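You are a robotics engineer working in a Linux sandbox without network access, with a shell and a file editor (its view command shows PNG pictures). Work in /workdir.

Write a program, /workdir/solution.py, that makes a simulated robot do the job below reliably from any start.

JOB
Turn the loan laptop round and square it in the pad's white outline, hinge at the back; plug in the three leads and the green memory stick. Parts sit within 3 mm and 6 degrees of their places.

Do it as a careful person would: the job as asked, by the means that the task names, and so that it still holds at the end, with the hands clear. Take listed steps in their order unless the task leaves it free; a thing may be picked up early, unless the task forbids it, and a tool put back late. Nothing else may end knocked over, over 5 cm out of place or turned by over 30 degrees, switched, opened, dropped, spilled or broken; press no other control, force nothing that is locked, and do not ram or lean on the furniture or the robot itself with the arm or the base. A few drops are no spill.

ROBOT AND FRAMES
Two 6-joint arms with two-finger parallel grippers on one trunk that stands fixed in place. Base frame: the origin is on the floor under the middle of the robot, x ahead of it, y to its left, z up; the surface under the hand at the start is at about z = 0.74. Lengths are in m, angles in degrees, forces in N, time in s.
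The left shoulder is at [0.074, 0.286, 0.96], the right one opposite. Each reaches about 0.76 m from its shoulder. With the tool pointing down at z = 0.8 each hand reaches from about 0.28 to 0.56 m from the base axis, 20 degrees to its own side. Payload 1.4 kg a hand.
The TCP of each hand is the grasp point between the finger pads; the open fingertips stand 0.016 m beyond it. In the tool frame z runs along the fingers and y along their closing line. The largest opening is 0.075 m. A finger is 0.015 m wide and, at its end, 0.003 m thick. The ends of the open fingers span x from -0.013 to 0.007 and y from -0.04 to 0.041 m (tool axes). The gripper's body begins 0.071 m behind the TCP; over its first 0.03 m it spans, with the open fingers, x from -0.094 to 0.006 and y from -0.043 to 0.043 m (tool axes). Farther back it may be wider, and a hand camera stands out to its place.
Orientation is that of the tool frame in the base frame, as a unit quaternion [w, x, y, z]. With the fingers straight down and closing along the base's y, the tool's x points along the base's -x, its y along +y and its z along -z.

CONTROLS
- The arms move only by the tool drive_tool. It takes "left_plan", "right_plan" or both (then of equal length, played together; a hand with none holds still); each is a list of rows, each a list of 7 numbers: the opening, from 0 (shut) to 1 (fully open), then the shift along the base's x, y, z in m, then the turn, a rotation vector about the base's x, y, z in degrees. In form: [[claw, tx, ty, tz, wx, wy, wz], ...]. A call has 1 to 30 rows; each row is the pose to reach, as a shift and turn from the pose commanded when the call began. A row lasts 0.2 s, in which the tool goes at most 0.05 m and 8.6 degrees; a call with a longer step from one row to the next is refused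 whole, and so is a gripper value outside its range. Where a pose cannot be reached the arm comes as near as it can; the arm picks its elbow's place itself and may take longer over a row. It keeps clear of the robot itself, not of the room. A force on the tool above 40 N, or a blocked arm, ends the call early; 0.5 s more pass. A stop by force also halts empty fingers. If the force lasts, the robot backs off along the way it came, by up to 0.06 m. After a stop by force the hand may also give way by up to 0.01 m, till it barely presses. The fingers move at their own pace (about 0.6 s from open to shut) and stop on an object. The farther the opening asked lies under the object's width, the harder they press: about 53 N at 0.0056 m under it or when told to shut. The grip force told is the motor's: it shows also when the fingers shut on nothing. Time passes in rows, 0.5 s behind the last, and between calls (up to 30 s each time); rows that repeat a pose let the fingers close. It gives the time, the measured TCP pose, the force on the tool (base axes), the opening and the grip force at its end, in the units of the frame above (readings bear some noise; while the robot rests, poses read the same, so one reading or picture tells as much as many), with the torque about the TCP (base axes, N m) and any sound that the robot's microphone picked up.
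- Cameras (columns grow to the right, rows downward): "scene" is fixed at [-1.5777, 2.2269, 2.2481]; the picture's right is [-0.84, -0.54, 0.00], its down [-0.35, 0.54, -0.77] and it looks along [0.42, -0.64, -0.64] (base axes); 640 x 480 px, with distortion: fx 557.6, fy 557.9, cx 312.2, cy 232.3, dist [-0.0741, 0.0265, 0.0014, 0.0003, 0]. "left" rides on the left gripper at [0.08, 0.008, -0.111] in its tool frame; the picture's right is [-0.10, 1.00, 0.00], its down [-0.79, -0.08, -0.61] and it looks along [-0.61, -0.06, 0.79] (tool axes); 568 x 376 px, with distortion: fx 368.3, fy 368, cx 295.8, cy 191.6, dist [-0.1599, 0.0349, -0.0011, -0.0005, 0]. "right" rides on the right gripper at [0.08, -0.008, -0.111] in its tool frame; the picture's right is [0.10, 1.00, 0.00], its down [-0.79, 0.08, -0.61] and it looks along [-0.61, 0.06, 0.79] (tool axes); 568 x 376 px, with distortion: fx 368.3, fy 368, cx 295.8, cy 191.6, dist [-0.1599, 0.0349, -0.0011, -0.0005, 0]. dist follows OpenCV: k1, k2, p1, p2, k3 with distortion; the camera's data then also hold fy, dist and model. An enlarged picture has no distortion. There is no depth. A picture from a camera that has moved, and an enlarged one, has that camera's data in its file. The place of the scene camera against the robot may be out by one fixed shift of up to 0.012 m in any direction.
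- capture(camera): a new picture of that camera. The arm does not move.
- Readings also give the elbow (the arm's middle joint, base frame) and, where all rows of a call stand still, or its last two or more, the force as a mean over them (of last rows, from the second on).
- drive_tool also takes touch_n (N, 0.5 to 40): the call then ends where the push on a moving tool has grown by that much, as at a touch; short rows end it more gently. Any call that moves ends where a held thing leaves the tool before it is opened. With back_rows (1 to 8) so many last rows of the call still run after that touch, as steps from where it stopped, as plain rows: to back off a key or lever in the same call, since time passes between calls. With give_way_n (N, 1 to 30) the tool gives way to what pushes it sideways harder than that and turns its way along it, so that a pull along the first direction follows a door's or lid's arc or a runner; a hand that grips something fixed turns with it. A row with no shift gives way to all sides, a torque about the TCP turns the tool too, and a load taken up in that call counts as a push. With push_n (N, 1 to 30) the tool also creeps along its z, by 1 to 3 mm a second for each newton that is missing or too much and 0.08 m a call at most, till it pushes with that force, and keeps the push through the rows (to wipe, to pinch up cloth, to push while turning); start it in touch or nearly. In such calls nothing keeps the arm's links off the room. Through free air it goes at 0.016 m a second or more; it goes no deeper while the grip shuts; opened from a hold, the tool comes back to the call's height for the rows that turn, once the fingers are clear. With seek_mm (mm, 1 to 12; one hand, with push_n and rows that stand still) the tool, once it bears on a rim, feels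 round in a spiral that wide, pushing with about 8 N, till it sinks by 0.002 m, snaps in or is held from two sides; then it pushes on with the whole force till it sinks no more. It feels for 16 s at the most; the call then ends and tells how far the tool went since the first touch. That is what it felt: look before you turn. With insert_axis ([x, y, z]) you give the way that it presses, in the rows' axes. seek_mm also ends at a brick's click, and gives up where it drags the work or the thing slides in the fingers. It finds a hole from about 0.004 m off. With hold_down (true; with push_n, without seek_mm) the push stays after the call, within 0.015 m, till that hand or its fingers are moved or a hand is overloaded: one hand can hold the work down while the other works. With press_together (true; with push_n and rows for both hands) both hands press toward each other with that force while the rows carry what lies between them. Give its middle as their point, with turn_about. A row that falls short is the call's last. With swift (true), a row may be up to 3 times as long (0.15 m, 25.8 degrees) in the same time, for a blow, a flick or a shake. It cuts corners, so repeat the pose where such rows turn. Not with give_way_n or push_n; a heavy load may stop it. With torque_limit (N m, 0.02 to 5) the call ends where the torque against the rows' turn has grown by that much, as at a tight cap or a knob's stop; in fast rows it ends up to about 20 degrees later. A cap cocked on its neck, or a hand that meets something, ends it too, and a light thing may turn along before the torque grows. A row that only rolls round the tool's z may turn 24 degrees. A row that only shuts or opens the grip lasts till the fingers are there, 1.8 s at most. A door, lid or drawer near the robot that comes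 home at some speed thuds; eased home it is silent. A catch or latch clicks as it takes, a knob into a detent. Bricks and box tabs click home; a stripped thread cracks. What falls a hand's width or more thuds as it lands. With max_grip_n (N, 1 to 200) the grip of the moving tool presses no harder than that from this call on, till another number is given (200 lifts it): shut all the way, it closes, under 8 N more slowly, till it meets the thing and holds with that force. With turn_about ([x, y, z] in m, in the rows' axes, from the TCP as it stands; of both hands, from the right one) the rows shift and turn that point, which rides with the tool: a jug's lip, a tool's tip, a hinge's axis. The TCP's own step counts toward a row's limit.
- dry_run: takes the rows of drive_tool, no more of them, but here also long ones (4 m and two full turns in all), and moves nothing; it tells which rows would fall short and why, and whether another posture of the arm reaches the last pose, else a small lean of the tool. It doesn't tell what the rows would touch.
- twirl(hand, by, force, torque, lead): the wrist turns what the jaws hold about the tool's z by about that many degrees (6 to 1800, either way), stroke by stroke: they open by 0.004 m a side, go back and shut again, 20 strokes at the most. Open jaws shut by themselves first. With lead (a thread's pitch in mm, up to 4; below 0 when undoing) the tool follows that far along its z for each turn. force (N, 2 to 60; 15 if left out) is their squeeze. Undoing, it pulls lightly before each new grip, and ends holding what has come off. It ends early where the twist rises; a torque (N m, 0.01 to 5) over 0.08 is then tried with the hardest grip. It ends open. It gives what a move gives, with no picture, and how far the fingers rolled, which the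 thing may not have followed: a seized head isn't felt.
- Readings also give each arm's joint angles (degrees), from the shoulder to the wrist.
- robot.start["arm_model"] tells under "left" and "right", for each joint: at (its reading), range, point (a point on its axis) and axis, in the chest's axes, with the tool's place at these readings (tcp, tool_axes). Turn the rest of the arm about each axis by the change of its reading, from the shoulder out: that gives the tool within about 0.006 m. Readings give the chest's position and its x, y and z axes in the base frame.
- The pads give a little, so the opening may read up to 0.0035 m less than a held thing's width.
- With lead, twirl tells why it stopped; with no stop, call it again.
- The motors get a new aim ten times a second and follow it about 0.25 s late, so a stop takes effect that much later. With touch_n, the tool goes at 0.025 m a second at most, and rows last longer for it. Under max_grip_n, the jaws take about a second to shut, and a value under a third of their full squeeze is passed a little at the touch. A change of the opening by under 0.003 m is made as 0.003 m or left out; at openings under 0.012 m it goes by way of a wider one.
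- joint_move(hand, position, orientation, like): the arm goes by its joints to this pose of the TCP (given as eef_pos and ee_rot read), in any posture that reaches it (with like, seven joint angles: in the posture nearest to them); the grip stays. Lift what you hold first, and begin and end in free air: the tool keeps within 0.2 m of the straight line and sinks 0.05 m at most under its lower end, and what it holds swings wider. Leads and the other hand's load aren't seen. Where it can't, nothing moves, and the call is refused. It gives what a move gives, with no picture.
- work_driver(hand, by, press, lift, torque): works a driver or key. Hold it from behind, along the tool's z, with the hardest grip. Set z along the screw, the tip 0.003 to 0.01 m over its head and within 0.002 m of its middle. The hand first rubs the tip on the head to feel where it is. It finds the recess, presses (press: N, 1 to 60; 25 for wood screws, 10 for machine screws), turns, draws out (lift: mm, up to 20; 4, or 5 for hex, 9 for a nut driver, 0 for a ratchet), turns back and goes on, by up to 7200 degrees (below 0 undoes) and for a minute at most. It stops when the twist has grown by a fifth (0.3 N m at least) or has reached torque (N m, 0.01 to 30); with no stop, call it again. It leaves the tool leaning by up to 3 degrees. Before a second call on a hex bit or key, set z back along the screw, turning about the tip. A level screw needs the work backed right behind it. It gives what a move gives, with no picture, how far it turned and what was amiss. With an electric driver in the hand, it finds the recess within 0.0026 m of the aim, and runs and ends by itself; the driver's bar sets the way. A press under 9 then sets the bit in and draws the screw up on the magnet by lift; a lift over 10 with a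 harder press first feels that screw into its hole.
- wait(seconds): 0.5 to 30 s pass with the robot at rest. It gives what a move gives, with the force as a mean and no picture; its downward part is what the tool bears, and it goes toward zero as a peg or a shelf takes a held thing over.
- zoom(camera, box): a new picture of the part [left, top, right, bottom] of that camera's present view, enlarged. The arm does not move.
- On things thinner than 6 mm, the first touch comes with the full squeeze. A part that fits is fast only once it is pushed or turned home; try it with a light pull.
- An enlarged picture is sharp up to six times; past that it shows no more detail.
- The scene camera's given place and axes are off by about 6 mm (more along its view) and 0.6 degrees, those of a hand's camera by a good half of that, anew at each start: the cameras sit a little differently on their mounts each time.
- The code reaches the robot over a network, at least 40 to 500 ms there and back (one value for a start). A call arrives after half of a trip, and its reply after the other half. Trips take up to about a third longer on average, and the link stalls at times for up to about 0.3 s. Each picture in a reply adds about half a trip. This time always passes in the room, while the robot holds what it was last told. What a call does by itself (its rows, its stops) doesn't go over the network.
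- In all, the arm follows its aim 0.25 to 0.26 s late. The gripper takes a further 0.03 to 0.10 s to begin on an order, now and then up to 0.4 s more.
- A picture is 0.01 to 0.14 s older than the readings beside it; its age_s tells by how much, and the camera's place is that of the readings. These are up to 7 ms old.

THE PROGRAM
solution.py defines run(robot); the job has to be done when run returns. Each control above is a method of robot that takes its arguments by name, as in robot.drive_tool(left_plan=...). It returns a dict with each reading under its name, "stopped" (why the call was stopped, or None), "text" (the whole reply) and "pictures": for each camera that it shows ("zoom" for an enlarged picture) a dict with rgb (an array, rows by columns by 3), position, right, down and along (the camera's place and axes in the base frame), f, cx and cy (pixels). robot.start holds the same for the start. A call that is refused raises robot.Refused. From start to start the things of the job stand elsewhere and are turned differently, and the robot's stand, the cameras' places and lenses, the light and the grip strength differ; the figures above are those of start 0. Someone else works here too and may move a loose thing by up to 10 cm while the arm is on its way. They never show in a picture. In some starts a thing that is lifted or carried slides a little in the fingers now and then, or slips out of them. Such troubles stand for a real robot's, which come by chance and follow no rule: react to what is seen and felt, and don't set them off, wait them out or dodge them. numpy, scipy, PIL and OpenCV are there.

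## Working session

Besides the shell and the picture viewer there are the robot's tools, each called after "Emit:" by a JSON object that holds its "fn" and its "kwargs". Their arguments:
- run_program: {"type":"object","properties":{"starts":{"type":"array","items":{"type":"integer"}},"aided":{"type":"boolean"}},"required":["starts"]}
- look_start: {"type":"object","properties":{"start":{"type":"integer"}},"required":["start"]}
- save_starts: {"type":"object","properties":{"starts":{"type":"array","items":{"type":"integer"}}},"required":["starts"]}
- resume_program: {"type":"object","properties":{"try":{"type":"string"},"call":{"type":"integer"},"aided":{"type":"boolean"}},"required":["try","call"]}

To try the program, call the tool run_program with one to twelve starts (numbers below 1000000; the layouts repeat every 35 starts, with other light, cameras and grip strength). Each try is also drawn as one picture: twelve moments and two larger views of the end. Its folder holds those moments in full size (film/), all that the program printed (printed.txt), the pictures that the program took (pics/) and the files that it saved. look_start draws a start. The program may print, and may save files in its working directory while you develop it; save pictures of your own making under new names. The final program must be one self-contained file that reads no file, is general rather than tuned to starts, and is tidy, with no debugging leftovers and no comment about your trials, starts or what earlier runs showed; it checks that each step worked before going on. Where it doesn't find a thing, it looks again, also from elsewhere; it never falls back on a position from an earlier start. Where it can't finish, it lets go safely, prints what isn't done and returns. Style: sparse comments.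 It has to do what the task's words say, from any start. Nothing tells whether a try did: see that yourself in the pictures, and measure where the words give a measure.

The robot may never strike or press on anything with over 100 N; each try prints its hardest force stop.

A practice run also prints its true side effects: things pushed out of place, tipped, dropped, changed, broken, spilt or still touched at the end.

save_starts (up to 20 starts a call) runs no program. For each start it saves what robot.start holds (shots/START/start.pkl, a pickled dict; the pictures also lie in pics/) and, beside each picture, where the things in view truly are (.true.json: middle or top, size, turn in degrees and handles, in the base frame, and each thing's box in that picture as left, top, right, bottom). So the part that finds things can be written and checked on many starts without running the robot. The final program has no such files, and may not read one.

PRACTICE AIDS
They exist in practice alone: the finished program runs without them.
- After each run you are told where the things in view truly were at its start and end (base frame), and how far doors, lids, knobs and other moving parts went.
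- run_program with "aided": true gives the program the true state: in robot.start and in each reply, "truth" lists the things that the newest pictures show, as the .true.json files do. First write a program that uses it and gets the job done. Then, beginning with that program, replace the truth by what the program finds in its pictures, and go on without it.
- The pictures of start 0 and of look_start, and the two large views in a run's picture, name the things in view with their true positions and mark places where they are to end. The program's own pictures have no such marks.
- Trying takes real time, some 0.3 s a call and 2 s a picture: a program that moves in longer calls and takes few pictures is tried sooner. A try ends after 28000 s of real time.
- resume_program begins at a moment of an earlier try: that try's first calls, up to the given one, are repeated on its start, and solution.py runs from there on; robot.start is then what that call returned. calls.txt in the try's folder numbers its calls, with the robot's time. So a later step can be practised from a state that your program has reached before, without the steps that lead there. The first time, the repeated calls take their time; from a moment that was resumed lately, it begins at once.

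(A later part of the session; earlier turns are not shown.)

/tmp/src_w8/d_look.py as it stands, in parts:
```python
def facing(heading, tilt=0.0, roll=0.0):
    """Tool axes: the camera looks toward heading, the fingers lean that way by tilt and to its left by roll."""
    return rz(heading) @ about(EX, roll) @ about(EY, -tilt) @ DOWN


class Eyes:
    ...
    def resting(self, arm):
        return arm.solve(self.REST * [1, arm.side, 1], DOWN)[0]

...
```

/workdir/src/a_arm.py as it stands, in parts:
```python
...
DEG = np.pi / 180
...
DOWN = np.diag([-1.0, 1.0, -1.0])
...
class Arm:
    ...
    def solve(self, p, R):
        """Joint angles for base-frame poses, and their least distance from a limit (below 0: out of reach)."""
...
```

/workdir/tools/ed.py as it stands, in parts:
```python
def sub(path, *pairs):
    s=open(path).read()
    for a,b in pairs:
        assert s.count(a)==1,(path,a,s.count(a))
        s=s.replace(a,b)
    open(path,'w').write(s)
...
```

```bash
cd /workdir && cat > /tmp/e.py <<'E'
from ed import *
sub('src/d_look.py',("return arm.solve(self.REST * [1, arm.side, 1], DOWN)[0]","return arm.solve(self.REST * [1, arm.side, 1], facing(-arm.side * 45 * DEG))[0]"))
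E
./py /tmp/e.py && ./build src/z_main.py && cat src/b_view.py
```

```text
PAD_LOW, PAD_HIGH = np.array([-0.18, -0.225]), np.array([0.24, 0.375])
OUTLINE = np.array([0.116, 0.167])
HALF = np.array([0.11, 0.161])
LID, FEET, FILLET = 0.0265, 0.0028, 0.004
TABLE = -0.001


def disk(r):
    return cv2.getStructuringElement(cv2.MORPH_ELLIPSE, (2 * r + 1, 2 * r + 1))


def finger_mask(hand, claw, shape):
    c = claw
    near = [(293 - 93 * c, 148 + 4 * c), (298 - 86 * c, 170), (298 - 86 * c, 376), (150 - 40 * c, 376),
            (195 - 133 * c, 300), (272 - 95 * c, 195)]
    far = [(297 + 96 * c, 148 - 8 * c), (292 + 98 * c, 170), (300 + 112 * c, 376), (420 + 100 * c, 376),
           (402 + 158 * c, 320), (385 + 135 * c, 272 - 17 * c), (315 + 105 * c, 192 - 22 * c)]
    mask = np.zeros(shape, np.uint8)
    for outline in (np.array(near, float), np.array(far, float)):
        if hand == 'right':
            outline[:, 0] = 588 - outline[:, 0]
        cv2.fillPoly(mask, [outline.round().astype(np.int32)], 1)
    mask[318:, int(130 - 130 * c):int(490 + 80 * c)] = 1
    return cv2.dilate(mask, disk(15)) > 0


class View:
    """A hand camera's picture; p and R are the camera's place in the pad's frame."""

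    def __init__(self, picture, arm, whole=None):
        self.arm, self.q = arm, arm.q.copy()
        self.rgb = picture['rgb'].astype(np.float32)
        self.f = np.array([picture['f'], picture.get('fy', picture['f'])])
        self.c = np.array([picture['cx'], picture['cy']])
        self.dist = np.array(picture.get('dist', np.zeros(5)), float)
        self.mount, self.mount_axes = arm.mounting(picture)
        self.p, self.R, self.laptop, self.boxes, self.ports = np.zeros(3), np.eye(3), np.zeros(3), [], {}
        shape = self.rgb.shape[:2]
        if whole is None:
            self.free = ~finger_mask(arm.hand, min(1.0, arm.gap / OPENING), shape)
        else:
            grid = np.stack(np.meshgrid(np.arange(shape[1]), np.arange(shape[0])), -1)
            self.free = whole.inside(whole.free, whole.pixels(self.rays(grid)))
        self.free[:3] = self.free[-3:] = self.free[:, :3] = self.free[:, -3:] = False
        self.soft = cv2.GaussianBlur(self.rgb, (0, 0), 1.2) + 1
        self.hue = np.log(self.soft[..., 2] / self.soft[..., 0])
        lit = self.free & (self.soft[..., 1] > min(20, 0.22 * np.median(self.soft[self.free, 1])))
        self.grey_hue, self.pad_hue = self.hues(self.hue[lit]) if whole is None else (whole.grey_hue, whole.pad_hue)
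        self.blue = lit & (self.hue > (self.grey_hue + self.pad_hue) / 2 + 0.04) & (self.hue < self.pad_hue + 0.3)
        self.warm = self.rgb[..., 0] - self.rgb[..., 2] * np.exp(-self.pad_hue)
        self.lum = self.rgb.mean(2)
        self.level = np.median(self.lum[self.blue]) if self.blue.sum() > 500 else 0.5 * np.median(self.lum[lit])
        self.yellow = self.rgb[..., 0] - self.rgb[..., 2] * np.exp(-self.grey_hue)
        self.tint = self.level * np.log((self.rgb[..., 0] + 3) / (self.rgb[..., 2] + 3))

    @staticmethod
    def hues(hue):
        """Blue-to-red ratios (as logarithms) of the grey things and of the pad."""
        split, grey, pad = -0.03, -0.27, 0.21
        for _ in range(4):
            low, high = hue[(hue < split) & (hue > split - 0.45)], hue[(hue > split) & (hue < split + 0.45)]
            if len(low) > 2000:
                grey = np.median(low)
            pad = np.median(high) if len(high) > 2000 else grey + 0.48
            split = np.clip((grey + pad) / 2, -0.2, 0.15)
        return grey, pad

    def pixels(self, Q):
        z = np.maximum(Q[..., 2], 1e-3)
        x, y = Q[..., 0] / z, Q[..., 1] / z
        k1, k2, p1, p2, k3 = self.dist
        r2 = np.minimum(x * x + y * y, 2.0)
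        k = 1 + r2 * (k1 + r2 * (k2 + r2 * k3))
        return np.stack([x * k + 2 * p1 * x * y + p2 * (r2 + 2 * x * x),
                         y * k + p1 * (r2 + 2 * y * y) + 2 * p2 * x * y], -1) * self.f + self.c

    def project(self, P):
        return self.pixels((P - self.p) @ self.R)

    def rays(self, uv):
        d = (np.asarray(uv, float) - self.c) / self.f
        x, y = d[..., 0], d[..., 1]
        k1, k2, p1, p2, k3 = self.dist
        for _ in range(10 if self.dist.any() else 0):
            r2 = x * x + y * y
            k = 1 + r2 * (k1 + r2 * (k2 + r2 * k3))
            x, y = ((d[..., 0] - 2 * p1 * x * y - p2 * (r2 + 2 * x * x)) / k,
                    (d[..., 1] - p1 * (r2 + 2 * y * y) - 2 * p2 * x * y) / k)
        return np.stack([x, y, np.ones_like(x)], -1)

    def behind(self, P, z=0.0):
        """Where the lines of sight through P reach the height z."""
        return self.p + (P - self.p) * ((z - self.p[2]) / np.minimum(P[..., 2] - self.p[2], -1e-3))[..., None]

    @staticmethod
    def sample(image, uv):
        return map_coordinates(image, [uv[..., 1], uv[..., 0]], order=1, cval=0.0)

    @staticmethod
    def inside(mask, uv):
        u, (h, w) = np.round(uv).astype(int), mask.shape
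        ok = (u[..., 0] >= 0) & (u[..., 0] < w) & (u[..., 1] >= 0) & (u[..., 1] < h)
        return ok & mask[u[..., 1].clip(0, h - 1), u[..., 0].clip(0, w - 1)]

    def shows(self, P):
        return self.inside(self.free, self.project(P)) & ((P - self.p) @ self.R[:, 2] > 0.03) & ~self.blocked(P)

    def blocked(self, P):
        return np.any([np.zeros(P.shape[:-1])] + [hidden_by_box(self.p, P, *box) for box in self.boxes], 0)

    def cover(self, a, b, radius):
        """Rule out the part of the picture that a rod from a to b hides."""
        mask = np.zeros(self.free.shape, np.uint8)
        for P in np.linspace(a, b, 12):
            Q = (P - self.p) @ self.R
            if Q[2] > 0.03 and norm(Q[:2]) < 1.6 * Q[2]:
                cv2.circle(mask, tuple(int(u) for u in self.pixels(Q)), int(self.f[0] * radius / Q[2]), 1, -1)
        self.free &= mask == 0
        self.blue &= self.free

    def across(self, P, T, N):
        """Pixels of edge points, the directions along and across the edge, and pixels per metre across."""
        uv = self.project(P)
        along = unit(self.project(P + 1e-4 * T) - uv)
        normal = along[:, ::-1] * [1, -1]
        scale = ((self.project(P + 1e-4 * N) - uv) * normal).sum(1) / 1e-4
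        return uv, along, normal * np.where(scale < 0, -1, 1)[:, None], np.abs(scale)

    def profiles(self, image, uv, along, normal, reach):
        steps = np.arange(-2 * reach - 20, 2 * reach + 21) / 2
        S = uv[:, None] + steps[None, :, None] * normal[:, None]
        return steps, sum(self.sample(image, S + j * along[:, None]) for j in range(-2, 3)) / 5

    def probe(self, P, T, N, image, reach, ridge=False):
        """The strongest falling edge (or bright ridge) across each model point."""
        uv, along, normal, scale = self.across(P, T, N)
        steps, profile = self.profiles(image, uv, along, normal, reach)
        if ridge:
            response, width = np.zeros_like(profile), 0.0018 * scale
            for low, high, sigma in ((-1, 1.6, 2.6), (1.6, 2.6, 4.2), (2.6, 3.8, 6.4), (3.8, np.inf, 9.0)):
                i = (width > low) & (width <= high)
                response[i] = -2 * sigma ** 2 * gaussian_filter1d(profile[i], sigma, order=2, mode='nearest')
        else:
            response = -5.5 * gaussian_filter1d(profile, 2.2, order=1, mode='nearest')
        offset, strength = peaks(steps, response, reach)
        hit = uv + offset[:, None] * normal
        strength *= self.inside(self.free, hit + 3 * normal) & self.inside(self.free, hit - 3 * normal)
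        return hit, normal, scale, strength


def peaks(steps, response, reach):
    """Place and height of each row's best peak within reach; the height is 0 where there is none."""
    weight = np.where(np.abs(steps) <= reach, 1 - 0.4 * (steps / reach) ** 2, 0)
    i, row = (response * weight).argmax(1).clip(1, len(steps) - 2), np.arange(len(response))
    for _ in range(2):
        here = response[row, i]
        i = (i + (response[row, i + 1] > here) * 1 - (response[row, i - 1] > here) * 1).clip(1, len(steps) - 2)
    a, b, c = response[row, i - 1], response[row, i], response[row, i + 1]
    offset = steps[i] + 0.25 * (c - a) / np.maximum(2 * b - a - c, 1e-6)
    found = (b >= a) & (b >= c) & (np.abs(offset) < reach)
    return np.where(found, offset, 0), np.where(found, b, 0)


def best_match(image, template):
    """The score of the template's best place in the image, and that place from the image's middle."""
    score = cv2.matchTemplate(image.astype(np.float32), template.astype(np.float32), cv2.TM_CCOEFF_NORMED)
    j, i = np.add(np.unravel_index(score[1:-1, 1:-1].argmax(), score[1:-1, 1:-1].shape), 1)
    place = [k - (len(line) - 1) / 2 + (line[k + 1] - line[k - 1]) / max(4 * line[k] - 2 * line[k - 1] - 2 * line[k + 1], 1e-6)
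             for k, line in ((i, score[j]), (j, score[:, i]))]
    return score[j, i], np.array(place)


def fingertip_pixel(view):
    """Where the picture shows the tip of the shut fingers against a plain ground, or None."""
    u, v = np.meshgrid(np.arange(-14, 15), np.arange(-6, 17))
    template = np.tanh(np.maximum(0.94 * (np.abs(u) - 4.2 - 0.35 * v), -v))
    x, y = view.pixels((FINGERTIP - view.mount) @ view.mount_axes).astype(int)
    score, place = best_match(view.lum[y - 26:y + 37, x - 34:x + 35], template)
    return place + [x, y] if score > 0.95 and view.arm.gap < 0.001 else None


def edge(a, b, normal, step):
    """Points, tangents and outward normals along a straight edge."""
    a, b = np.array(a, float), np.array(b, float)
    n = max(2, int(norm(b - a) / step))
    return np.stack([a + (b - a) * ((np.arange(n) + 0.5) / n)[:, None], np.tile(unit(b - a), (n, 1)),
                     np.tile(np.array(normal, float), (n, 1))])


def frame(low, high, margin, step):
    (x0, y0), (x1, y1), m = low, high, margin
    return np.hstack([edge((x0, y0 + m, 0), (x0, y1 - m, 0), -EX, step), edge((x1, y0 + m, 0), (x1, y1 - m, 0), EX, step),
                      edge((x0 + m, y0, 0), (x1 - m, y0, 0), -EY, step), edge((x0 + m, y1, 0), (x1 - m, y1, 0), EY, step)])


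PAD_EDGE = frame(PAD_LOW, PAD_HIGH, 0.01, 0.007)
PAD_LINE = frame(-OUTLINE, OUTLINE, 0.012, 0.005)
LABEL_EDGE = frame((-0.09, -0.14), (-0.06, -0.07), 0.003, 0.005) + np.array([LID * EZ, 0 * EZ, 0 * EZ])[:, None]
HINGE_EDGE = edge((0.1046, -0.115, LID - 0.0012), (0.1046, 0.115, LID - 0.0012), EX, 0.007)
RIM, LINE, TOP, HINGE, LABEL, FOOT, PORT = range(7)
WEIGHT = np.array([0.2, 0.2, 0.2, 0.2, 0.2, 0.05, 8.0])


def from_laptop(pose, P):
    return P @ rz(pose[2]).T + [pose[0], pose[1], 0]


def to_laptop(pose, P):
    return (P - [pose[0], pose[1], 0]) @ rz(pose[2])


def on_pad(P, margin=0.0):
    return ((P[..., :2] > PAD_LOW + margin) & (P[..., :2] < PAD_HIGH - margin)).all(-1)


def near_line(view, P, pixels):
    return np.abs((np.abs(P[:, :2]) - OUTLINE).max(1)) < 0.0025 + pixels * norm(P - view.p, axis=1) / view.f[0]


def hidden_by_box(camera, P, middle, R, half):
    Q = (P - middle) @ R
    d = (camera - middle) @ R - Q
    d[np.abs(d) < 1e-9] = 1e-9
    a, b = (-half - Q) / d, (half - Q) / d
    return np.maximum(np.minimum(a, b).max(-1), 0) < np.maximum(a, b).min(-1)


def laptop_box(pose):
    return np.r_[pose[:2], 0], rz(pose[2]), np.r_[HALF + 0.003, LID]


def laptop_edges(camera):
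    """The shut laptop's edges, by kind, for a camera at this place in the laptop's frame."""
    a = np.linspace(0, np.pi / 2, 8)
    section = np.vstack([[0, FEET], np.column_stack([FILLET * (np.cos(a) - 1), LID + FILLET * (np.sin(a) - 1)])])
    edges = [(HINGE, HINGE_EDGE), (LABEL, LABEL_EDGE)]
    for axis, sign in ((0, -1), (0, 1), (1, -1), (1, 1)):
        out, along, span = sign * np.eye(3)[axis], np.eye(3)[1 - axis], HALF[1 - axis] - 0.011
        i = ((HALF[axis] + section[:, 0] - camera @ out) / (camera[2] - section[:, 1])).argmax()
        middle = out * (HALF[axis] + section[i, 0]) + section[i, 1] * EZ
        beside_hinge = (axis, sign) == (0, 1) and i > 0
        for u0, u1 in ((-span, -0.13), (0.13, span)) if beside_hinge else ((-span, span),):
            edges.append((TOP if i else FOOT, edge(middle + u0 * along, middle + u1 * along, out, 0.005)))
    return edges


def marks_in_view(view, pose):
    """The edges that this view should show: kind, points in their own frame, and in the pad's with their directions."""
    for kind, (P, T, N) in [(RIM, PAD_EDGE), (LINE, PAD_LINE)] + laptop_edges(to_laptop(pose, view.p)):
        W, group = P, (np.abs(N[:, 1]) > 0.5) + 2 * (kind > LINE)
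        if kind > LINE:
            W, T, N = from_laptop(pose, P), T @ rz(pose[2]).T, N @ rz(pose[2]).T
        seen = view.shows(W) & (np.abs((unit(np.cross(T, view.p - W)) * N).sum(1)) > 0.27)
        seen &= unit(view.p - W)[:, 2] > (0.3 if kind == HINGE else 0.15)
        if kind <= LINE:
            seen &= ~hidden_by_box(view.p, W, *laptop_box(pose))
        elif kind in (TOP, FOOT):
            ground = view.behind(W)
            seen &= on_pad(ground, 0.008) & ~near_line(view, ground + 0.002 * N, 4)
        yield kind, group[seen], P[seen], W[seen], T[seen], N[seen]


def match_marks(view, pose, reach):
    """Pair the edges with the picture, and tell which ought to show. Groups: the pad's across x and y, then the laptop's."""
    parts = []
    for kind, group, P, W, T, N in marks_in_view(view, pose):
        image, least = {RIM: (view.warm, 0.2), LINE: (view.lum, 0.25), TOP: (view.warm, 0.12), FOOT: (view.tint, 0.1),
                        HINGE: (view.lum, 0.25), LABEL: (view.yellow, 0.2)}[kind]
        hit, normal, scale, strength = view.probe(W, T, -N if kind == RIM else N, image, reach, kind == LINE)
        found = strength > least * view.level
        if kind == LINE:
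            aside = (0.003 * scale + 4)[:, None] * normal
            found &= view.inside(view.blue, hit + aside) | view.inside(view.blue, hit - aside)
        elif kind == HINGE:
            found &= view.sample(view.lum, hit + 2 * normal) < 0.65 * view.sample(view.lum, hit - 4 * normal)
            found &= ~view.inside(view.blue, hit - 4 * normal)
        elif kind != LABEL:
            found &= view.inside(view.blue, hit + 4.5 * normal)
        if kind in (TOP, FOOT):
            found &= ~near_line(view, view.behind(view.p + view.rays(hit) @ view.R.T), 2)
        due = (kind != FOOT) & (view.sample(view.soft[..., 2], view.project(W) + 6 * normal) > max(0.6 * view.level, 22))
        parts.append((P, hit, normal, found, due, np.full(len(P), kind), group))
    return [np.concatenate(column) for column in zip(*parts)]


def pad_guesses(view, span, tilt):
    """Camera poses round the present one that explain the blue pad and its white line, best first."""
    blue = cv2.morphologyEx(view.blue.astype(np.uint8), cv2.MORPH_OPEN, disk(1))
    _, labels, stats, _ = cv2.connectedComponentsWithStats(blue)
    blue = (stats[:, 4] > 150)[labels] & (labels > 0)
    if blue.sum() < 2000:
        return []
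    full = cv2.morphologyEx(blue.astype(np.uint8), cv2.MORPH_CLOSE, disk(8))
    red = cv2.GaussianBlur(view.rgb[..., 0], (0, 0), 0.8)
    ridge = cv2.morphologyEx(red, cv2.MORPH_TOPHAT, disk(8))
    clear = cv2.erode(view.free.astype(np.uint8), disk(5), borderValue=0) > 0

    def pick(mask, count):
        y, x = np.nonzero(mask)
        return np.column_stack([x, y])[np.linspace(0, len(x) - 1, min(count, len(x))).astype(int)]

    line = pick((full > 0) & (ridge > 0.45 * (red - ridge) + 8) & view.free, 200)
    rim, inner = pick((full > cv2.erode(full, disk(1))) & clear, 300), pick(blue, 200)
    gy, gx = np.gradient(cv2.GaussianBlur(full.astype(np.float32), (0, 0), 2.5))
    out = -unit(np.column_stack([gx[rim[:, 1], rim[:, 0]], gy[rim[:, 1], rim[:, 0]]]))
    rays, cuts, rows = view.rays(np.vstack([line, rim, inner])), np.cumsum([len(line), len(rim)]), np.arange(len(rim))

    def flat(rays, x):
        r, p = rays @ (rmat(x[3:]) @ view.R).T, view.p + x[:3]
        return p[:2] + r[:, :2] * p[2] / np.maximum(-r[:, 2:], 0.05)

    at, aside, beyond = (flat(view.rays(rim + d), np.zeros(6)) for d in (0, out[:, ::-1] * [1, -1], out))
    normal = unit(aside - at)[:, ::-1] * [1, -1]
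    normal *= np.sign((normal * (beyond - at)).sum(1))[:, None]
    axis = np.abs(normal).argmax(1)
    side, square = np.where(normal[rows, axis] > 0, PAD_HIGH[axis], PAD_LOW[axis]), np.abs(normal).max(1) > 0.92

    def misses(x, shift=np.zeros(2)):
        on_line, on_rim, within = (g + shift[..., None, :] for g in np.split(flat(rays, x), cuts))
        d = np.abs(on_line) - OUTLINE
        past = np.maximum(PAD_LOW - on_rim, on_rim - PAD_HIGH)[..., rows, 1 - axis] > 0.03
        return (np.where(d.max(-1) > 0, norm(np.maximum(d, 0), axis=-1), d.max(-1)),
                np.where(square & ~past, on_rim[..., rows, axis] - side, 1.0),
                np.maximum(np.maximum(PAD_LOW - within, within - PAD_HIGH).max(-1), 0))

    def score(d, scale):
        a, b, c = (1 / (1 + (e / scale) ** 2) for e in d)
        return 1.5 * a.sum(-1) + b.sum(-1) + 3 * (c - 1).sum(-1)

    steps = np.arange(-span, span + 1e-6, 0.02)
    shifts = np.stack(np.meshgrid(steps, steps), -1).reshape(-1, 2)
    sigma, guesses = np.array([span, span, 0.012, tilt, tilt, tilt]), []
    for turn in np.vstack([np.zeros(3), tilt * np.eye(3), -tilt * np.eye(3)]):
        scores = score(misses(np.r_[0, 0, 0, turn], shifts), 0.02)
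        for _ in range(2):
            x = np.r_[shifts[scores.argmax()], 0, turn]
            scores[norm(shifts - x[:2], axis=1) < 0.05] = -np.inf
            for scale in (0.025, 0.02, 0.015, 0.01, 0.007, 0.005, 0.004, 0.003):
                r, J = linearise(lambda y: np.concatenate(misses(y)), x, 1e-5)
                w = 0.05 / (1 + (r / scale) ** 2) ** 2 / scale ** 2 * (np.abs(J).max(1) < 50)
                x = x - np.linalg.solve(J.T @ (J * w[:, None]) + np.diag(sigma ** -2), J.T @ (w * r) + x / sigma ** 2)
            guesses.append((score(misses(x), 0.004) - 3 * ((x / sigma)[2:] ** 2).sum(), x))
    best = []
    for _, x in sorted(guesses, key=lambda guess: -guess[0]):
        if all(norm(x[:3] - other[:3]) + 0.4 * norm(x[3:] - other[3:]) > 0.015 for other in best):
            best.append(x)
    return best[:3]


def linearise(function, x, step=1e-6):
    r = function(x)
    return r, np.column_stack([(function(x + step * e) - r) / step for e in np.eye(len(x))])


def laptop_guesses(view):
    """Poses (but for half a turn) at which the laptop would hide what is missing of the blue, best first."""
    cell, n = 0.004, 225
    steps = (np.arange(n) - n // 2) * cell
    middle = (PAD_LOW + PAD_HIGH) / 2
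    P = np.stack(np.broadcast_arrays(middle[0] + steps[None], middle[1] + steps[:, None], LID / 2), -1)
    uv, seen = view.project(P), view.shows(P)
    blue = view.inside(cv2.morphologyEx(view.blue.astype(np.uint8), cv2.MORPH_CLOSE, disk(4)) > 0, uv) & seen
    evidence = ((seen & ~blue & on_pad(view.behind(P), 0.01)) - 1.5 * blue).astype(np.float32)
    found = []
    for angle in np.arange(0, 180, 2.5):
        M = cv2.getRotationMatrix2D((n // 2, n // 2), angle, 1)
        turned = cv2.warpAffine(evidence, M, (n, n))
        inner, outer = (cv2.boxFilter(turned, -1, tuple(int(k) * 2 + 1 for k in (HALF + m) / cell), normalize=False,
                                      borderType=cv2.BORDER_CONSTANT) for m in (0.004, 0.03))
        _, top, _, at = cv2.minMaxLoc(1.5 * inner - 0.5 * outer)
        place = middle + (cv2.invertAffineTransform(M) @ [*at, 1] - n // 2) * cell
        found.append((top, np.r_[place, angle * DEG]))
    best = []
    for top, pose in sorted(found, key=lambda item: -item[0]):
        if top > 300 and all(abs(wrap(2 * (pose[2] - other[2]))) > 20 * DEG for other in best):
            best.append(pose)
    return best[:2]
```

```bash
cd /workdir && cat src/b_wparts.py; python3 -m pyflakes solution.py 2>&1 | head; awk 'length>130' solution.py | wc -l; wc solution.py
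```

```text
class Part:
    """A plug or the stick. Its frame: origin in the middle of its body, y toward its metal nose, z up."""

    LYING = np.array([0.005, 0.005, 0.001, 0.5 * DEG, 0.5 * DEG, 10 * DEG])

    def __init__(self, name, body, nose, fillet, port_x, port_size):
        self.name, self.colour, self.corded = name, name.split()[0], 'lead' in name
        self.half, self.nose, self.fillet = np.array(body) / 2000, nose / 1000, fillet / 1000
        self.port, self.port_size = np.array([port_x / 1000, -HALF[1], 0.0106]), np.array(port_size) / 1000
        self.round = port_size[0] == port_size[1]
        self.least = {'black': 0.1, 'white': 0.045}.get(self.colour, 0.15)
        self.pose, self.grasp, self.home, self.twist = None, None, False, 0.0
        self.whereabouts = self.port * [1.5, 1, 0] - 0.15 * EY

    def key(self, view):
        """An image in which this part is brighter than what lies round it."""
        red, green, blue = view.rgb.transpose(2, 0, 1)
        dark = np.minimum(red * np.exp(view.grey_hue) - 2 * blue, -blue)
        return {'black': dark, 'white': blue, 'yellow': view.yellow, 'green': 2 * (green - red)}[self.colour]

    def box(self, pose):
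        """A box round the body, the nose and the boot: its middle, axes and half sizes."""
        back = 0.02 * self.corded
        return pose[0] + pose[1][:, 1] * (self.nose - back) / 2, pose[1], self.half + [0.001, (self.nose + back) / 2, 0.001]

    def seat(self, laptop):
        return from_laptop(laptop, self.port - self.half[1] * EY), rz(laptop[2]) @ about(EY, -self.twist)

    def silhouette(self, camera, step=0.001):
        """Points, tangents and outward normals of the rounded body's outline, for a camera here in its frame."""
        corners = np.array(list(itertools.product((-1, 1), repeat=3))) * (self.half - self.fillet)
        ahead = unit(-camera)
        side = unit(np.cross(ahead, [0.3, 0.5, -0.2]))
        flat = (corners - camera) @ np.array([side, np.cross(ahead, side)]).T / ((corners - camera) @ ahead)[:, None]
        hull = corners[cv2.convexHull(flat.astype(np.float32) * 1000, returnPoints=False).ravel()]
        following = np.roll(hull, -1, 0)
        normals = unit(np.cross(hull - camera, following - camera))
        normals *= np.sign(normals @ camera)[:, None]
        P, N = [], []
        for a, b, before, normal in zip(hull, following, np.roll(normals, 1, 0), normals):
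            bend, run = int(norm(normal - before) * self.fillet / step + 0.7), int(norm(b - a) / step) + 1
            P += [a] * bend + list(np.linspace(a, b, run))
            N += list(unit(np.linspace(before, normal, bend + 2)[1:-1])) + [normal] * run
        N = np.array(N)
        P = np.array(P) + self.fillet * N
        rays = unit(P - camera)
        boot = np.outer(-self.half[1] - np.linspace(0.001, 0.016, 6), EY) - camera
        keep = ~(self.corded & (norm(np.cross(rays[:, None], boot), axis=-1).min(1) < 0.0052))
        return P[keep], unit(np.cross(N, rays))[keep], N[keep]

    def fit(self, view, pose, sigma, reaches=(0.007, 0.004, 0.002, 0.001, 0.0006), pinched=False):
        """The pose near this one (sigma: shifts and turns in its own axes) whose outline best fits the picture.

        Also gives the share of the outline that was found. Of a pinched part only the ends count.
        """
        image, x, (p0, R0) = self.key(view), np.zeros(6), pose
        least = self.least * view.level
        moved = lambda y: (p0 + R0 @ y[:3], R0 @ rmat(y[3:]))
        for reach in reaches:
            p, R = moved(x)
            P, T, N = self.silhouette((view.p - p) @ R)
            seen = np.abs(N[:, 0]) < 0.4 if pinched else view.shows(p + P @ R.T)
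            if seen.sum() < 6:
                return pose, 0.0
            P, T, N, per_metre = P[seen], T[seen], N[seen], view.f[0] / norm(p - view.p)
            uv, along, normal, _ = view.across(p + P @ R.T, T @ R.T, N @ R.T)
            pixels = max(3, int(round(reach * per_metre)))
            steps, profile = view.profiles(image, uv, along, normal, pixels)
            blur = max(2.2, 0.0004 * per_metre)
            offset, strength = peaks(steps, -2.5 * blur * gaussian_filter1d(profile, blur, order=1, mode='nearest'), pixels)
            hit, scale = uv + offset[:, None] * normal, reach / 2.5

            def misses(y):
                p, R = moved(y)
                return ((view.project(p + P @ R.T) - hit) * normal).sum(1) / per_metre

            for _ in range(3):
                r, J = linearise(misses, x)
                w = 0.3 * np.minimum(strength / (2 * least), 1) ** 2 / (1 + (r / scale) ** 2) ** 2 / scale ** 2
                x = x - np.linalg.solve(J.T @ (J * w[:, None]) + np.diag(sigma ** -2.0), J.T @ (w * r) + x / sigma ** 2)
        return moved(x), np.mean((strength > least) & (np.abs(r) < max(0.0004, 1 / per_metre)))

    def lying(self, x, y, yaw):
        return np.array([x, y, self.half[2] + (0 if on_pad(np.array([x, y])) else TABLE)]), rz(yaw)

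    def coloured(self, view, P, seen):
        """Which of these cells of the desk, a millimetre each, have this part's colour."""
        flat = cv2.remap(view.rgb, view.project(P).astype(np.float32), None, cv2.INTER_LINEAR, None, cv2.BORDER_REPLICATE)
        red, green, blue = cv2.GaussianBlur(flat, (0, 0), 1).transpose(2, 0, 1) + 3
        hue, verdure = np.log(blue / red) - view.grey_hue, np.log(green / red) - 0.3 * view.grey_hue
        if self.colour in ('yellow', 'green'):
            return (hue < -0.45) & (verdure < 0.2) if self.colour == 'yellow' else (verdure > 0.25) & (green > 1.25 * blue)
        grey = (np.abs(hue) < 0.3) & (verdure < 0.2)
        bare = grey & seen & ~on_pad(P, -0.003)
        desk = np.percentile(blue[bare], 60) if bare.sum() > 500 else 1.8 * view.level
        for size, low, high in ((61, 0.6, 1.4), (41, 0.75, 1.15), (31, 0.8, 1.1)):
            weight = (bare & (blue > low * desk) & (blue < high * desk)).astype(np.float32)
            total, count = (cv2.blur(cv2.blur(image, (size, size)), (size, size)) for image in (weight * blue, weight))
            desk = (total + 0.01 * desk) / (count + 0.01)
        return grey & (blue < 0.53 * desk if self.colour == 'black' else blue > np.where(on_pad(P, 0.003), 0.8, 1.08) * desk)

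    def sightings(self, P, mask):
        """Poses at which a patch of this part's size lies in the mask."""
        count, labels, stats, _ = cv2.connectedComponentsWithStats(cv2.morphologyEx(mask, cv2.MORPH_OPEN, disk(4)))
        for i in range(1, count):
            if 0.5 < stats[i, 4] / (4e6 * self.half[0] * self.half[1]) < 3.2:
                cells = P[labels == i, :2]
                axis = np.linalg.eigh(np.cov(cells.T))[1][:, 1]
                yaw = wrap(2 * np.arctan2(-axis[0], axis[1])) / 2
                slack = np.ptp(cells @ axis) / 2 - self.half[1]
                for shift in (0, -0.6, 0.6) if slack > 0.007 else (0,):
                    for turn in (0, np.pi) if self.corded and abs(yaw) > 60 * DEG else (0,):
                        yield self.lying(*cells.mean(0) + shift * slack * axis, yaw + turn)

    def contrast(self, view, pose, may_hide=0):
        """How much the body stands out on its worst side (0 if more sides are hidden than may be), and how much its boot does."""
        (p, R), image, end = pose, self.key(view) / view.level, self.half[1]

        def shade(P):
            P = p + P @ R.T
            return np.median(view.sample(image, view.project(P))) if len(P) and view.shows(P).all() else np.nan

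        line = lambda x, y0, y1, z=0.0: np.linspace([x, y0, z], [x, y1, z], 7)
        P, _, N = self.silhouette((view.p - p) @ R)
        ring, flank = P + 0.004 * N, np.abs(P[:, 1]) < end - 0.002
        around = [shade(ring[flank & (side * P[:, 0] > 0)]) for side in (-1, 1)]
        around += [np.min([shade(line(x, y, y + 0.002)) for x in (-0.009, 0.009)]) for y in (end + 0.006, -end - 0.008)]
        body = shade(line(0, 0.004 - end, end - 0.004, self.half[2]))
        boot = [shade(line(x, -end - 0.022, -end - 0.01)) for x in (0, -0.011, 0.011)]
        return np.nan_to_num([body - np.sort(around)[-1 - min(may_hide, np.isnan(around).sum())], boot[0] - np.fmax(*boot[1:])])

    def find(self, view, middle, span, *hints):
        """Poses within span of middle at which the part seems to lie in this picture, best first."""
        steps = np.arange(-span - 0.04, span + 0.04, 0.001)
        P = np.stack(np.broadcast_arrays(middle[0] + steps[None], middle[1] + steps[:, None], self.half[2]), -1)
        seen = view.shows(P) & ~hidden_by_box(view.p, P, *laptop_box(view.laptop))
        mask, rated, best = self.coloured(view, P, seen) & seen, [], []
        for i, guess in enumerate((*hints, *self.sightings(P, mask.astype(np.uint8)))):
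            pose, share = self.fit(view, guess, self.LYING)
            body, boot = self.contrast(view, pose, int(i < len(hints)))
            spine = view.behind(pose[0] + np.linspace([0, -0.01, 0.004], [0, 0.01, 0.004], 9) @ pose[1].T, self.half[2])
            if share > 0.35 and body > 3 * self.least and view.inside(mask, (spine - P[0, 0])[:, :2] * 1000).mean() > 0.6:
                rated.append((2 * share + min(body, 1) + self.corded * np.clip(boot / body, -1, 1), pose))
        for _, pose in sorted(rated, key=lambda item: -item[0]):
            if all(norm(pose[0] - other[0]) > 0.025 for other in best):
                best.append(pose)
        return best

    def port_pixel(self, view):
        """Where the picture shows the middle of this part's empty port, or None."""
        cell, size, laptop = 0.00025, self.port_size / 2, view.laptop
        way = to_laptop(laptop, view.p) - self.port
        if self.home or norm(way) > 0.3 or unit(way)[1] > -0.5:
            return None
        on_face = lambda u, v: from_laptop(laptop, self.port + np.multiply.outer(u, EX) + np.multiply.outer(v, EZ))
        shade = lambda u, v: view.sample(view.lum, view.project(on_face(u, v)))

        def match(low, high, reach):
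            grid = lambda n: np.meshgrid(*(np.arange(round(a / cell) - n, round(b / cell) + n + 1) * cell for a, b in zip(low, high)))
            u, v = grid(0)
            rim = np.hypot(u, v) - size[0] if self.round else np.maximum(np.abs(u) - size[0], np.abs(v) - size[1])
            score, place = best_match(shade(*grid(round(reach / cell))), np.tanh(rim * view.f[0] / norm(way)))
            du, dv = place * cell
            patch = shade(u + du, v + dv)
            dark = np.median(patch[rim < 0]) < 0.55 * np.percentile(patch[rim > 0.0005], 10)
            clear = view.shows(on_face(u + du, v + dv)[::len(u) - 1, ::len(u[0]) - 1] - 0.0005 * rz(laptop[2])[:, 1]).all()
            return score * dark, clear, view.project(on_face(du, dv))

        low, high = -size - 0.0018, size + 0.0018
        score, clear, pixel = match(low, high, 0.008)
        if score > (0.88 if clear else 0.93):
            return pixel
        if self.pose:
            # the held part and the nearer finger may leave only the port's upper front corner in sight
            score, _, pixel = match((low[0], size[1] - 0.0013), (high[0] if self.round else 0.002, high[1]), 0.005)
            return pixel if score > 0.85 else None


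def make_parts():
    return [Part('black power lead', (13, 30, 13), 10, 2.5, 82, (5.8, 5.8)),
            Part('yellow network lead', (15, 30, 12), 13, 1.5, 30, (12.5, 8.5)),
            Part('white screen lead', (14, 30, 10), 6.5, 1.5, -22, (9.1, 3.1)),
            Part('green memory stick', (18, 43, 10), 10, 1.8, -74, (12.6, 5.1))]
python3.13: No module named pyflakes
2
 1818 12024 92897 solution.py
```

Emit:
{"fn": "run_program", "kwargs": {"starts": [300,301,302,303,304,305,306,307,308,309,310,311]}}

```text
start 300: the program ran to its end; ended at 470 s after 328 calls; force stops 0; side effects: none; picture: runs/037_start300/film.png
truly, at the start (base frame, m): loan laptop middle [0.414, 0.198, 0.751], turned 135.0 degrees; black power plug middle [0.567, -0.177, 0.746], turned -7.0 degrees; yellow network plug middle [0.429, -0.158, 0.746], turned -6.0 degrees; white screen plug middle [0.381, -0.197, 0.745], turned 6.0 degrees; green memory stick middle [0.287, -0.197, 0.745], turned 23.0 degrees; loan laptop lid middle [0.415, 0.198, 0.764], turned to -0.0 degrees (shut 0.0, open 110.0); white screen lead middle [0.541, -0.327, 0.743]; yellow network lead middle [0.575, -0.253, 0.743]; black power lead middle [0.642, -0.228, 0.743]
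truly, at the end (base frame, m): loan laptop middle [0.421, 0.145, 0.751], turned -90.0 degrees; black power plug middle [0.506, -0.031, 0.752], turned 3.0 degrees; yellow network plug middle [0.453, -0.029, 0.752], turned 0.0 degrees; loan laptop lid middle [0.42, 0.145, 0.764], turned to -0.0 degrees (shut 0.0, open 110.0); white screen lead middle [0.536, -0.229, 0.744]
truly, parts that move: loan laptop lid turns from 0 (shut) to 110 (open) degrees: -0 at the start, -0 to -0 on the way, -0 at the end

start 301: the program ran to its end; ended at 454 s after 285 calls; force stops 0; side effects: none; picture: runs/037_start301/film.png
truly, at the start (base frame, m): loan laptop middle [0.401, 0.43, 0.751], turned -161.0 degrees; black power plug middle [0.556, -0.078, 0.746], turned 4.0 degrees; yellow network plug middle [0.43, -0.073, 0.746], turned 6.0 degrees; white screen plug middle [0.373, -0.097, 0.745], turned 3.0 degrees; green memory stick middle [0.291, -0.051, 0.745], turned -17.0 degrees; loan laptop lid middle [0.4, 0.431, 0.764], turned to -0.0 degrees (shut 0.0, open 110.0); white screen lead middle [0.539, -0.225, 0.743]; yellow network lead middle [0.579, -0.163, 0.743]
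truly, at the end (base frame, m): loan laptop middle [0.42, 0.245, 0.751], turned -90.0 degrees; white screen plug middle [0.398, 0.067, 0.752], turned 0.0 degrees; green memory stick middle [0.346, 0.066, 0.752], turned 0.0 degrees; loan laptop lid middle [0.419, 0.245, 0.764], turned to -0.0 degrees (shut 0.0, open 110.0)
truly, parts that move: loan laptop lid turns from 0 (shut) to 110 (open) degrees: -0 at the start, -0 to -0 on the way, -0 at the end

start 302: the program ran to its end; ended at 446 s after 314 calls; force stops 0; side effects: none; picture: runs/037_start302/film.png
truly, at the start (base frame, m): loan laptop middle [0.408, 0.212, 0.751], turned -166.0 degrees; black power plug middle [0.456, -0.172, 0.746], turned 2.0 degrees; yellow network plug middle [0.388, -0.192, 0.746], turned -7.0 degrees; white screen plug middle [0.345, -0.129, 0.745], turned 8.0 degrees; green memory stick middle [0.301, -0.22, 0.745], turned -28.0 degrees; loan laptop lid middle [0.408, 0.213, 0.764], turned to -0.0 degrees (shut 0.0, open 110.0); white screen lead middle [0.494, -0.293, 0.743]; yellow network lead middle [0.529, -0.27, 0.743]; black power lead middle [0.572, -0.214, 0.743]; loan desk leaflet middle [0.729, 0.266, 0.873], turned -90.0 degrees
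truly, at the end (base frame, m): loan laptop middle [0.369, 0.145, 0.751], turned -90.0 degrees; white screen plug middle [0.348, -0.033, 0.752], turned 0.0 degrees; green memory stick middle [0.296, -0.034, 0.752], turned 1.0 degrees; loan laptop lid middle [0.368, 0.145, 0.764], turned to -0.0 degrees (shut 0.0, open 110.0); white screen lead middle [0.488, -0.23, 0.744]; yellow network lead middle [0.53, -0.181, 0.744]
truly, parts that move: loan laptop lid turns from 0 (shut) to 110 (open) degrees: -0 at the start, -0 to -0 on the way, -0 at the end

start 303: the program ran to its end; ended at 736 s after 483 calls; force stops 0; side effects: none; picture: runs/037_start303/film.png
truly, at the start (base frame, m): loan laptop middle [0.361, 0.09, 0.751], turned 62.0 degrees; black power plug middle [0.492, -0.237, 0.746], turned -1.0 degrees; yellow network plug middle [0.396, -0.212, 0.746], turned 4.0 degrees; white screen plug middle [0.328, -0.208, 0.745], turned -5.0 degrees; green memory stick middle [0.236, -0.18, 0.745], turned -35.0 degrees; loan laptop lid middle [0.362, 0.089, 0.764], turned to -0.0 degrees (shut 0.0, open 110.0); white screen lead middle [0.485, -0.353, 0.743]; yellow network lead middle [0.534, -0.313, 0.743]; black power lead middle [0.586, -0.279, 0.743]
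truly, at the end (base frame, m): loan laptop middle [0.37, 0.095, 0.751], turned -90.0 degrees; yellow network plug middle [0.4, -0.08, 0.752], turned 0.0 degrees; white screen plug middle [0.348, -0.083, 0.752], turned 0.0 degrees; green memory stick middle [0.296, -0.083, 0.752], turned 0.0 degrees; white screen lead middle [0.489, -0.28, 0.744]; loan laptop lid middle [0.369, 0.095, 0.764], turned to -0.0 degrees (shut 0.0, open 110.0); yellow network lead middle [0.529, -0.23, 0.744]
truly, parts that move: loan laptop lid turns from 0 (shut) to 110 (open) degrees: -0 at the start, -0 to -0 on the way, -0 at the end
Trouble: a move ended early: left hand out of reach, approached as far as the arm can
Trouble: a move ended early: left hand out of reach, approached as far as the arm can
Trouble: a move ended early: left hand out of reach, approached as far as the arm can
Trouble: row 3 steps farther than a row can; nothing moved
Trouble: row 3 steps farther than a row can; nothing moved
Trouble: a move ended early: left hand out of reach, approached as far as the arm can
Trouble: a move ended early: left hand out of reach, approached as far as the arm can
Trouble: a move ended early: left hand out of reach, approached as far as the arm can

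start 304: the program ran to its end; ended at 432 s after 298 calls; force stops 0; side effects: none; picture: runs/037_start304/film.png
truly, at the start (base frame, m): loan laptop middle [0.418, 0.39, 0.751], turned -53.0 degrees; black power plug middle [0.462, -0.092, 0.746], turned -3.0 degrees; yellow network plug middle [0.419, -0.052, 0.746], turned -4.0 degrees; white screen plug middle [0.335, -0.035, 0.745], turned 8.0 degrees; green memory stick middle [0.246, -0.066, 0.745], turned -3.0 degrees; loan laptop lid middle [0.417, 0.389, 0.764], turned to -0.0 degrees (shut 0.0, open 110.0); loan desk leaflet middle [0.732, 0.357, 0.873], turned -91.0 degrees; white screen lead middle [0.492, -0.195, 0.743]; yellow network lead middle [0.538, -0.161, 0.743]
truly, at the end (base frame, m): loan laptop middle [0.37, 0.245, 0.751], turned -90.0 degrees; black power plug middle [0.453, 0.068, 0.752], turned 2.0 degrees; yellow network plug middle [0.4, 0.07, 0.752], turned 1.0 degrees; white screen plug middle [0.348, 0.067, 0.752], turned 0.0 degrees; green memory stick middle [0.296, 0.066, 0.752], turned 0.0 degrees; loan laptop lid middle [0.369, 0.245, 0.764], turned to -0.0 degrees (shut 0.0, open 110.0); white screen lead middle [0.488, -0.13, 0.744]
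truly, parts that move: loan laptop lid turns from 0 (shut) to 110 (open) degrees: -0 at the start, -0 to -0 on the way, -0 at the end

start 305: the program ran to its end; ended at 591 s after 356 calls; force stops 0; side effects: none; picture: runs/037_start305/film.png
truly, at the start (base frame, m): loan laptop middle [0.553, 0.108, 0.751], turned -174.0 degrees; black power plug middle [0.606, -0.157, 0.746], turned 0.0 degrees; yellow network plug middle [0.569, -0.157, 0.746], turned 5.0 degrees; white screen plug middle [0.501, -0.176, 0.745], turned 4.0 degrees; green memory stick middle [0.411, -0.185, 0.745], turned -16.0 degrees; loan laptop lid middle [0.553, 0.109, 0.764], turned to -0.0 degrees (shut 0.0, open 110.0); white screen lead middle [0.645, -0.319, 0.743]; yellow network lead middle [0.691, -0.265, 0.743]; black power lead middle [0.72, -0.207, 0.743]
truly, at the end (base frame, m): loan laptop middle [0.52, 0.145, 0.751], turned -90.0 degrees; black power plug middle [0.604, -0.032, 0.752], turned 2.0 degrees; yellow network plug middle [0.552, -0.03, 0.752], turned 2.0 degrees; white screen plug middle [0.499, -0.033, 0.752], turned 1.0 degrees; green memory stick middle [0.447, -0.034, 0.753], turned 0.0 degrees; loan laptop lid middle [0.519, 0.145, 0.764], turned to -0.0 degrees (shut 0.0, open 110.0)
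truly, parts that move: loan laptop lid turns from 0 (shut) to 110 (open) degrees: -0 at the start, -0 to -0 on the way, -0 at the end

start 306: the program ran to its end; ended at 431 s after 312 calls; force stops 0; side effects: none; picture: runs/037_start306/film.png
truly, at the start (base frame, m): loan laptop middle [0.321, 0.319, 0.751], turned -38.0 degrees; black power plug middle [0.415, -0.174, 0.746], turned 5.0 degrees; yellow network plug middle [0.337, -0.189, 0.746], turned -5.0 degrees; white screen plug middle [0.282, -0.135, 0.745], turned -8.0 degrees; white screen lead middle [0.433, -0.29, 0.743]; yellow network lead middle [0.479, -0.27, 0.743]; black power lead middle [0.526, -0.218, 0.743]; loan laptop lid middle [0.32, 0.319, 0.764], turned to -0.0 degrees (shut 0.0, open 110.0); loan desk leaflet middle [0.678, 0.288, 0.873], turned -91.0 degrees
truly, at the end (base frame, m): loan laptop middle [0.319, 0.145, 0.751], turned -90.0 degrees; black power plug middle [0.403, -0.032, 0.752], turned 3.0 degrees; yellow network plug middle [0.35, -0.03, 0.752], turned 1.0 degrees; white screen plug middle [0.298, -0.034, 0.752], turned 0.0 degrees; green memory stick middle [0.247, -0.035, 0.752], turned 1.0 degrees; white screen lead middle [0.439, -0.23, 0.743]; loan laptop lid middle [0.318, 0.145, 0.764], turned to -0.0 degrees (shut 0.0, open 110.0); yellow network lead middle [0.48, -0.181, 0.744]; black power lead middle [0.521, -0.135, 0.745]
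truly, parts that move: loan laptop lid turns from 0 (shut) to 110 (open) degrees: -0 at the start, -0 to -0 on the way, -0 at the end

start 307: the program ran to its end; ended at 524 s after 345 calls; force stops 0; side effects: none; picture: runs/037_start307/film.png
truly, at the start (base frame, m): loan laptop middle [0.492, 0.15, 0.751], turned 90.0 degrees; black power plug middle [0.617, -0.13, 0.746], turned -2.0 degrees; yellow network plug middle [0.483, -0.189, 0.746], turned -4.0 degrees; white screen plug middle [0.448, -0.15, 0.745], turned 1.0 degrees; green memory stick middle [0.411, -0.148, 0.745], turned 4.0 degrees; loan laptop lid middle [0.493, 0.15, 0.764], turned to -0.0 degrees (shut 0.0, open 110.0); white screen lead middle [0.594, -0.305, 0.743]; yellow network lead middle [0.628, -0.268, 0.743]; black power lead middle [0.687, -0.207, 0.743]
truly, at the end (base frame, m): loan laptop middle [0.47, 0.144, 0.751], turned -90.0 degrees; white screen plug middle [0.448, -0.034, 0.752], turned 0.0 degrees; green memory stick middle [0.396, -0.035, 0.752], turned 0.0 degrees; loan laptop lid middle [0.469, 0.144, 0.764], turned to -0.0 degrees (shut 0.0, open 110.0); white screen lead middle [0.588, -0.23, 0.744]
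truly, parts that move: loan laptop lid turns from 0 (shut) to 110 (open) degrees: -0 at the start, -0 to -0 on the way, -0 at the end

start 308: the program ran to its end; ended at 639 s after 363 calls; force stops 0; side effects: none; picture: runs/037_start308/film.png
truly, at the start (base frame, m): loan laptop middle [0.448, 0.441, 0.751], turned -65.0 degrees; black power plug middle [0.505, -0.078, 0.746], turned -6.0 degrees; yellow network plug middle [0.468, -0.054, 0.746], turned -4.0 degrees; white screen plug middle [0.405, -0.043, 0.745], turned 7.0 degrees; green memory stick middle [0.266, -0.069, 0.745], turned 9.0 degrees; loan laptop lid middle [0.447, 0.44, 0.764], turned to -0.0 degrees (shut 0.0, open 110.0); white screen lead middle [0.546, -0.202, 0.743]; yellow network lead middle [0.588, -0.162, 0.743]; chair base leaflet middle [0.779, -0.61, 0.873], turned -90.0 degrees
truly, at the end (base frame, m): loan laptop middle [0.419, 0.246, 0.751], turned -90.0 degrees; black power plug middle [0.502, 0.07, 0.752], turned 2.0 degrees; yellow network plug middle [0.45, 0.071, 0.752], turned 2.0 degrees; white screen plug middle [0.398, 0.068, 0.752], turned 1.0 degrees; green memory stick middle [0.346, 0.067, 0.752], turned 0.0 degrees; loan laptop lid middle [0.418, 0.246, 0.764], turned to -0.0 degrees (shut 0.0, open 110.0)
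truly, parts that move: loan laptop lid turns from 0 (shut) to 110 (open) degrees: -0 at the start, -0 to -0 on the way, -0 at the end

start 309: the program ran to its end; ended at 513 s after 361 calls; force stops 0; side effects: none; picture: runs/037_start309/film.png
truly, at the start (base frame, m): loan laptop middle [0.491, 0.219, 0.751], turned 173.0 degrees; black power plug middle [0.565, -0.156, 0.746], turned 0.0 degrees; yellow network plug middle [0.506, -0.169, 0.746], turned 5.0 degrees; white screen plug middle [0.47, -0.184, 0.745], turned 1.0 degrees; green memory stick middle [0.41, -0.142, 0.745], turned -8.0 degrees; loan laptop lid middle [0.492, 0.221, 0.764], turned to -0.0 degrees (shut 0.0, open 110.0); white screen lead middle [0.602, -0.327, 0.743]
truly, at the end (base frame, m): loan laptop middle [0.47, 0.145, 0.751], turned -90.0 degrees; green memory stick middle [0.398, -0.034, 0.752], turned 0.0 degrees; loan laptop lid middle [0.469, 0.145, 0.764], turned to -0.0 degrees (shut 0.0, open 110.0); white screen lead middle [0.586, -0.228, 0.744]
truly, parts that move: loan laptop lid turns from 0 (shut) to 110 (open) degrees: -0 at the start, -0 to -0 on the way, -0 at the end

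start 310: the program ran to its end; ended at 490 s after 355 calls; force stops 0; side effects: none; picture: runs/037_start310/film.png
truly, at the start (base frame, m): loan laptop middle [0.419, 0.202, 0.751], turned -10.0 degrees; black power plug middle [0.489, -0.143, 0.746], turned -7.0 degrees; yellow network plug middle [0.426, -0.146, 0.746], turned -2.0 degrees; white screen plug middle [0.335, -0.14, 0.745], turned 2.0 degrees; green memory stick middle [0.265, -0.168, 0.745], turned -24.0 degrees; loan laptop lid middle [0.419, 0.2, 0.764], turned to -0.0 degrees (shut 0.0, open 110.0); white screen lead middle [0.491, -0.273, 0.743]; yellow network lead middle [0.545, -0.234, 0.743]; black power lead middle [0.583, -0.18, 0.743]
truly, at the end (base frame, m): loan laptop middle [0.37, 0.195, 0.751], turned -90.0 degrees; white screen plug middle [0.349, 0.016, 0.752], turned 0.0 degrees; green memory stick middle [0.297, 0.016, 0.752], turned 0.0 degrees; loan laptop lid middle [0.369, 0.195, 0.764], turned to -0.0 degrees (shut 0.0, open 110.0); white screen lead middle [0.486, -0.178, 0.744]
truly, parts that move: loan laptop lid turns from 0 (shut) to 110 (open) degrees: -0 at the start, -0 to -0 on the way, -0 at the end

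start 311: the program ran to its end; ended at 630 s after 418 calls; force stops 0; side effects: none; picture: runs/037_start311/film.png
truly, at the start (base frame, m): loan laptop middle [0.396, 0.148, 0.751], turned 130.0 degrees; black power plug middle [0.507, -0.164, 0.746], turned 5.0 degrees; yellow network plug middle [0.401, -0.133, 0.746], turned -8.0 degrees; white screen plug middle [0.342, -0.134, 0.745], turned 3.0 degrees; green memory stick middle [0.248, -0.163, 0.745], turned 21.0 degrees; white screen lead middle [0.492, -0.296, 0.743]; yellow network lead middle [0.528, -0.245, 0.743]; loan laptop lid middle [0.397, 0.149, 0.764], turned to -0.0 degrees (shut 0.0, open 110.0); black power lead middle [0.59, -0.222, 0.743]
truly, at the end (base frame, m): loan laptop middle [0.369, 0.145, 0.751], turned -90.0 degrees; white screen plug middle [0.349, -0.034, 0.752], turned 0.0 degrees; green memory stick middle [0.297, -0.035, 0.752], turned 0.0 degrees; loan laptop lid middle [0.368, 0.145, 0.764], turned to -0.0 degrees (shut 0.0, open 110.0); white screen lead middle [0.489, -0.23, 0.743]; yellow network lead middle [0.529, -0.181, 0.744]
truly, parts that move: loan laptop lid turns from 0 (shut) to 110 (open) degrees: -0 at the start, -0 to -0 on the way, -0 at the end
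```

```bash
cd /workdir && cp solution.py /tmp/sol_037.py && ls runs/037_start300 runs/037_start300/pics | tail -30 | tr '\n' ' '; sed -n 1,140p runs/037_start303/calls.txt | cut -c1-110 | grep -n -i "reach\|refus\|stop" | head -30; head -5 runs/037_start303/calls.txt | cut -c1-200
```

```text
319_right.json 319_right.png 320_zoom.json 320_zoom.png 323_right.json 323_right.png 324_zoom.json 324_zoom.png 330_right.json 330_right.png 349_right.json 349_right.png 350_zoom.json 350_zoom.png 355_right.json 355_right.png 360_right.json 360_right.png 361_zoom.json 361_zoom.png 362_zoom.json 362_zoom.png 363_zoom.json 363_zoom.png 364_zoom.json 364_zoom.png 369_right.json 369_right.png 370_zoom.json 370_zoom.png 1 1.4 s joint_move
2 3.1 s joint_move
3 5.1 s drive_tool
4 7.5 s drive_tool
5 7.7 s capture
```

```bash
cd /workdir && cat > tools/ends.py <<'E'
import sys,glob,cv2,numpy as np,os
rows=[]
for d in sorted(glob.glob(f'/workdir/runs/{sys.argv[1]}*'))[int(sys.argv[2]):int(sys.argv[3])]:
    fs=sorted(glob.glob(d+'/pics/*.png'),key=lambda f:int(os.path.basename(f).split('_')[0]))
    zs=[f for f in fs if 'zoom' in f][-5:]
    ims=[cv2.resize(cv2.imread(f)[::-1,::-1],(284,188),interpolation=cv2.INTER_AREA) for f in zs]
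    r=np.hstack(ims); r=(255*(r/255.)**0.65).astype(np.uint8); cv2.putText(r,d.split('start')[-1],(3,20),0,0.7,(0,255,255),2); rows.append(r)
cv2.imwrite('/tmp/v.png',np.vstack(rows))
E
python3 tools/ends.py 037 0 6
```

```text
(no output)
```

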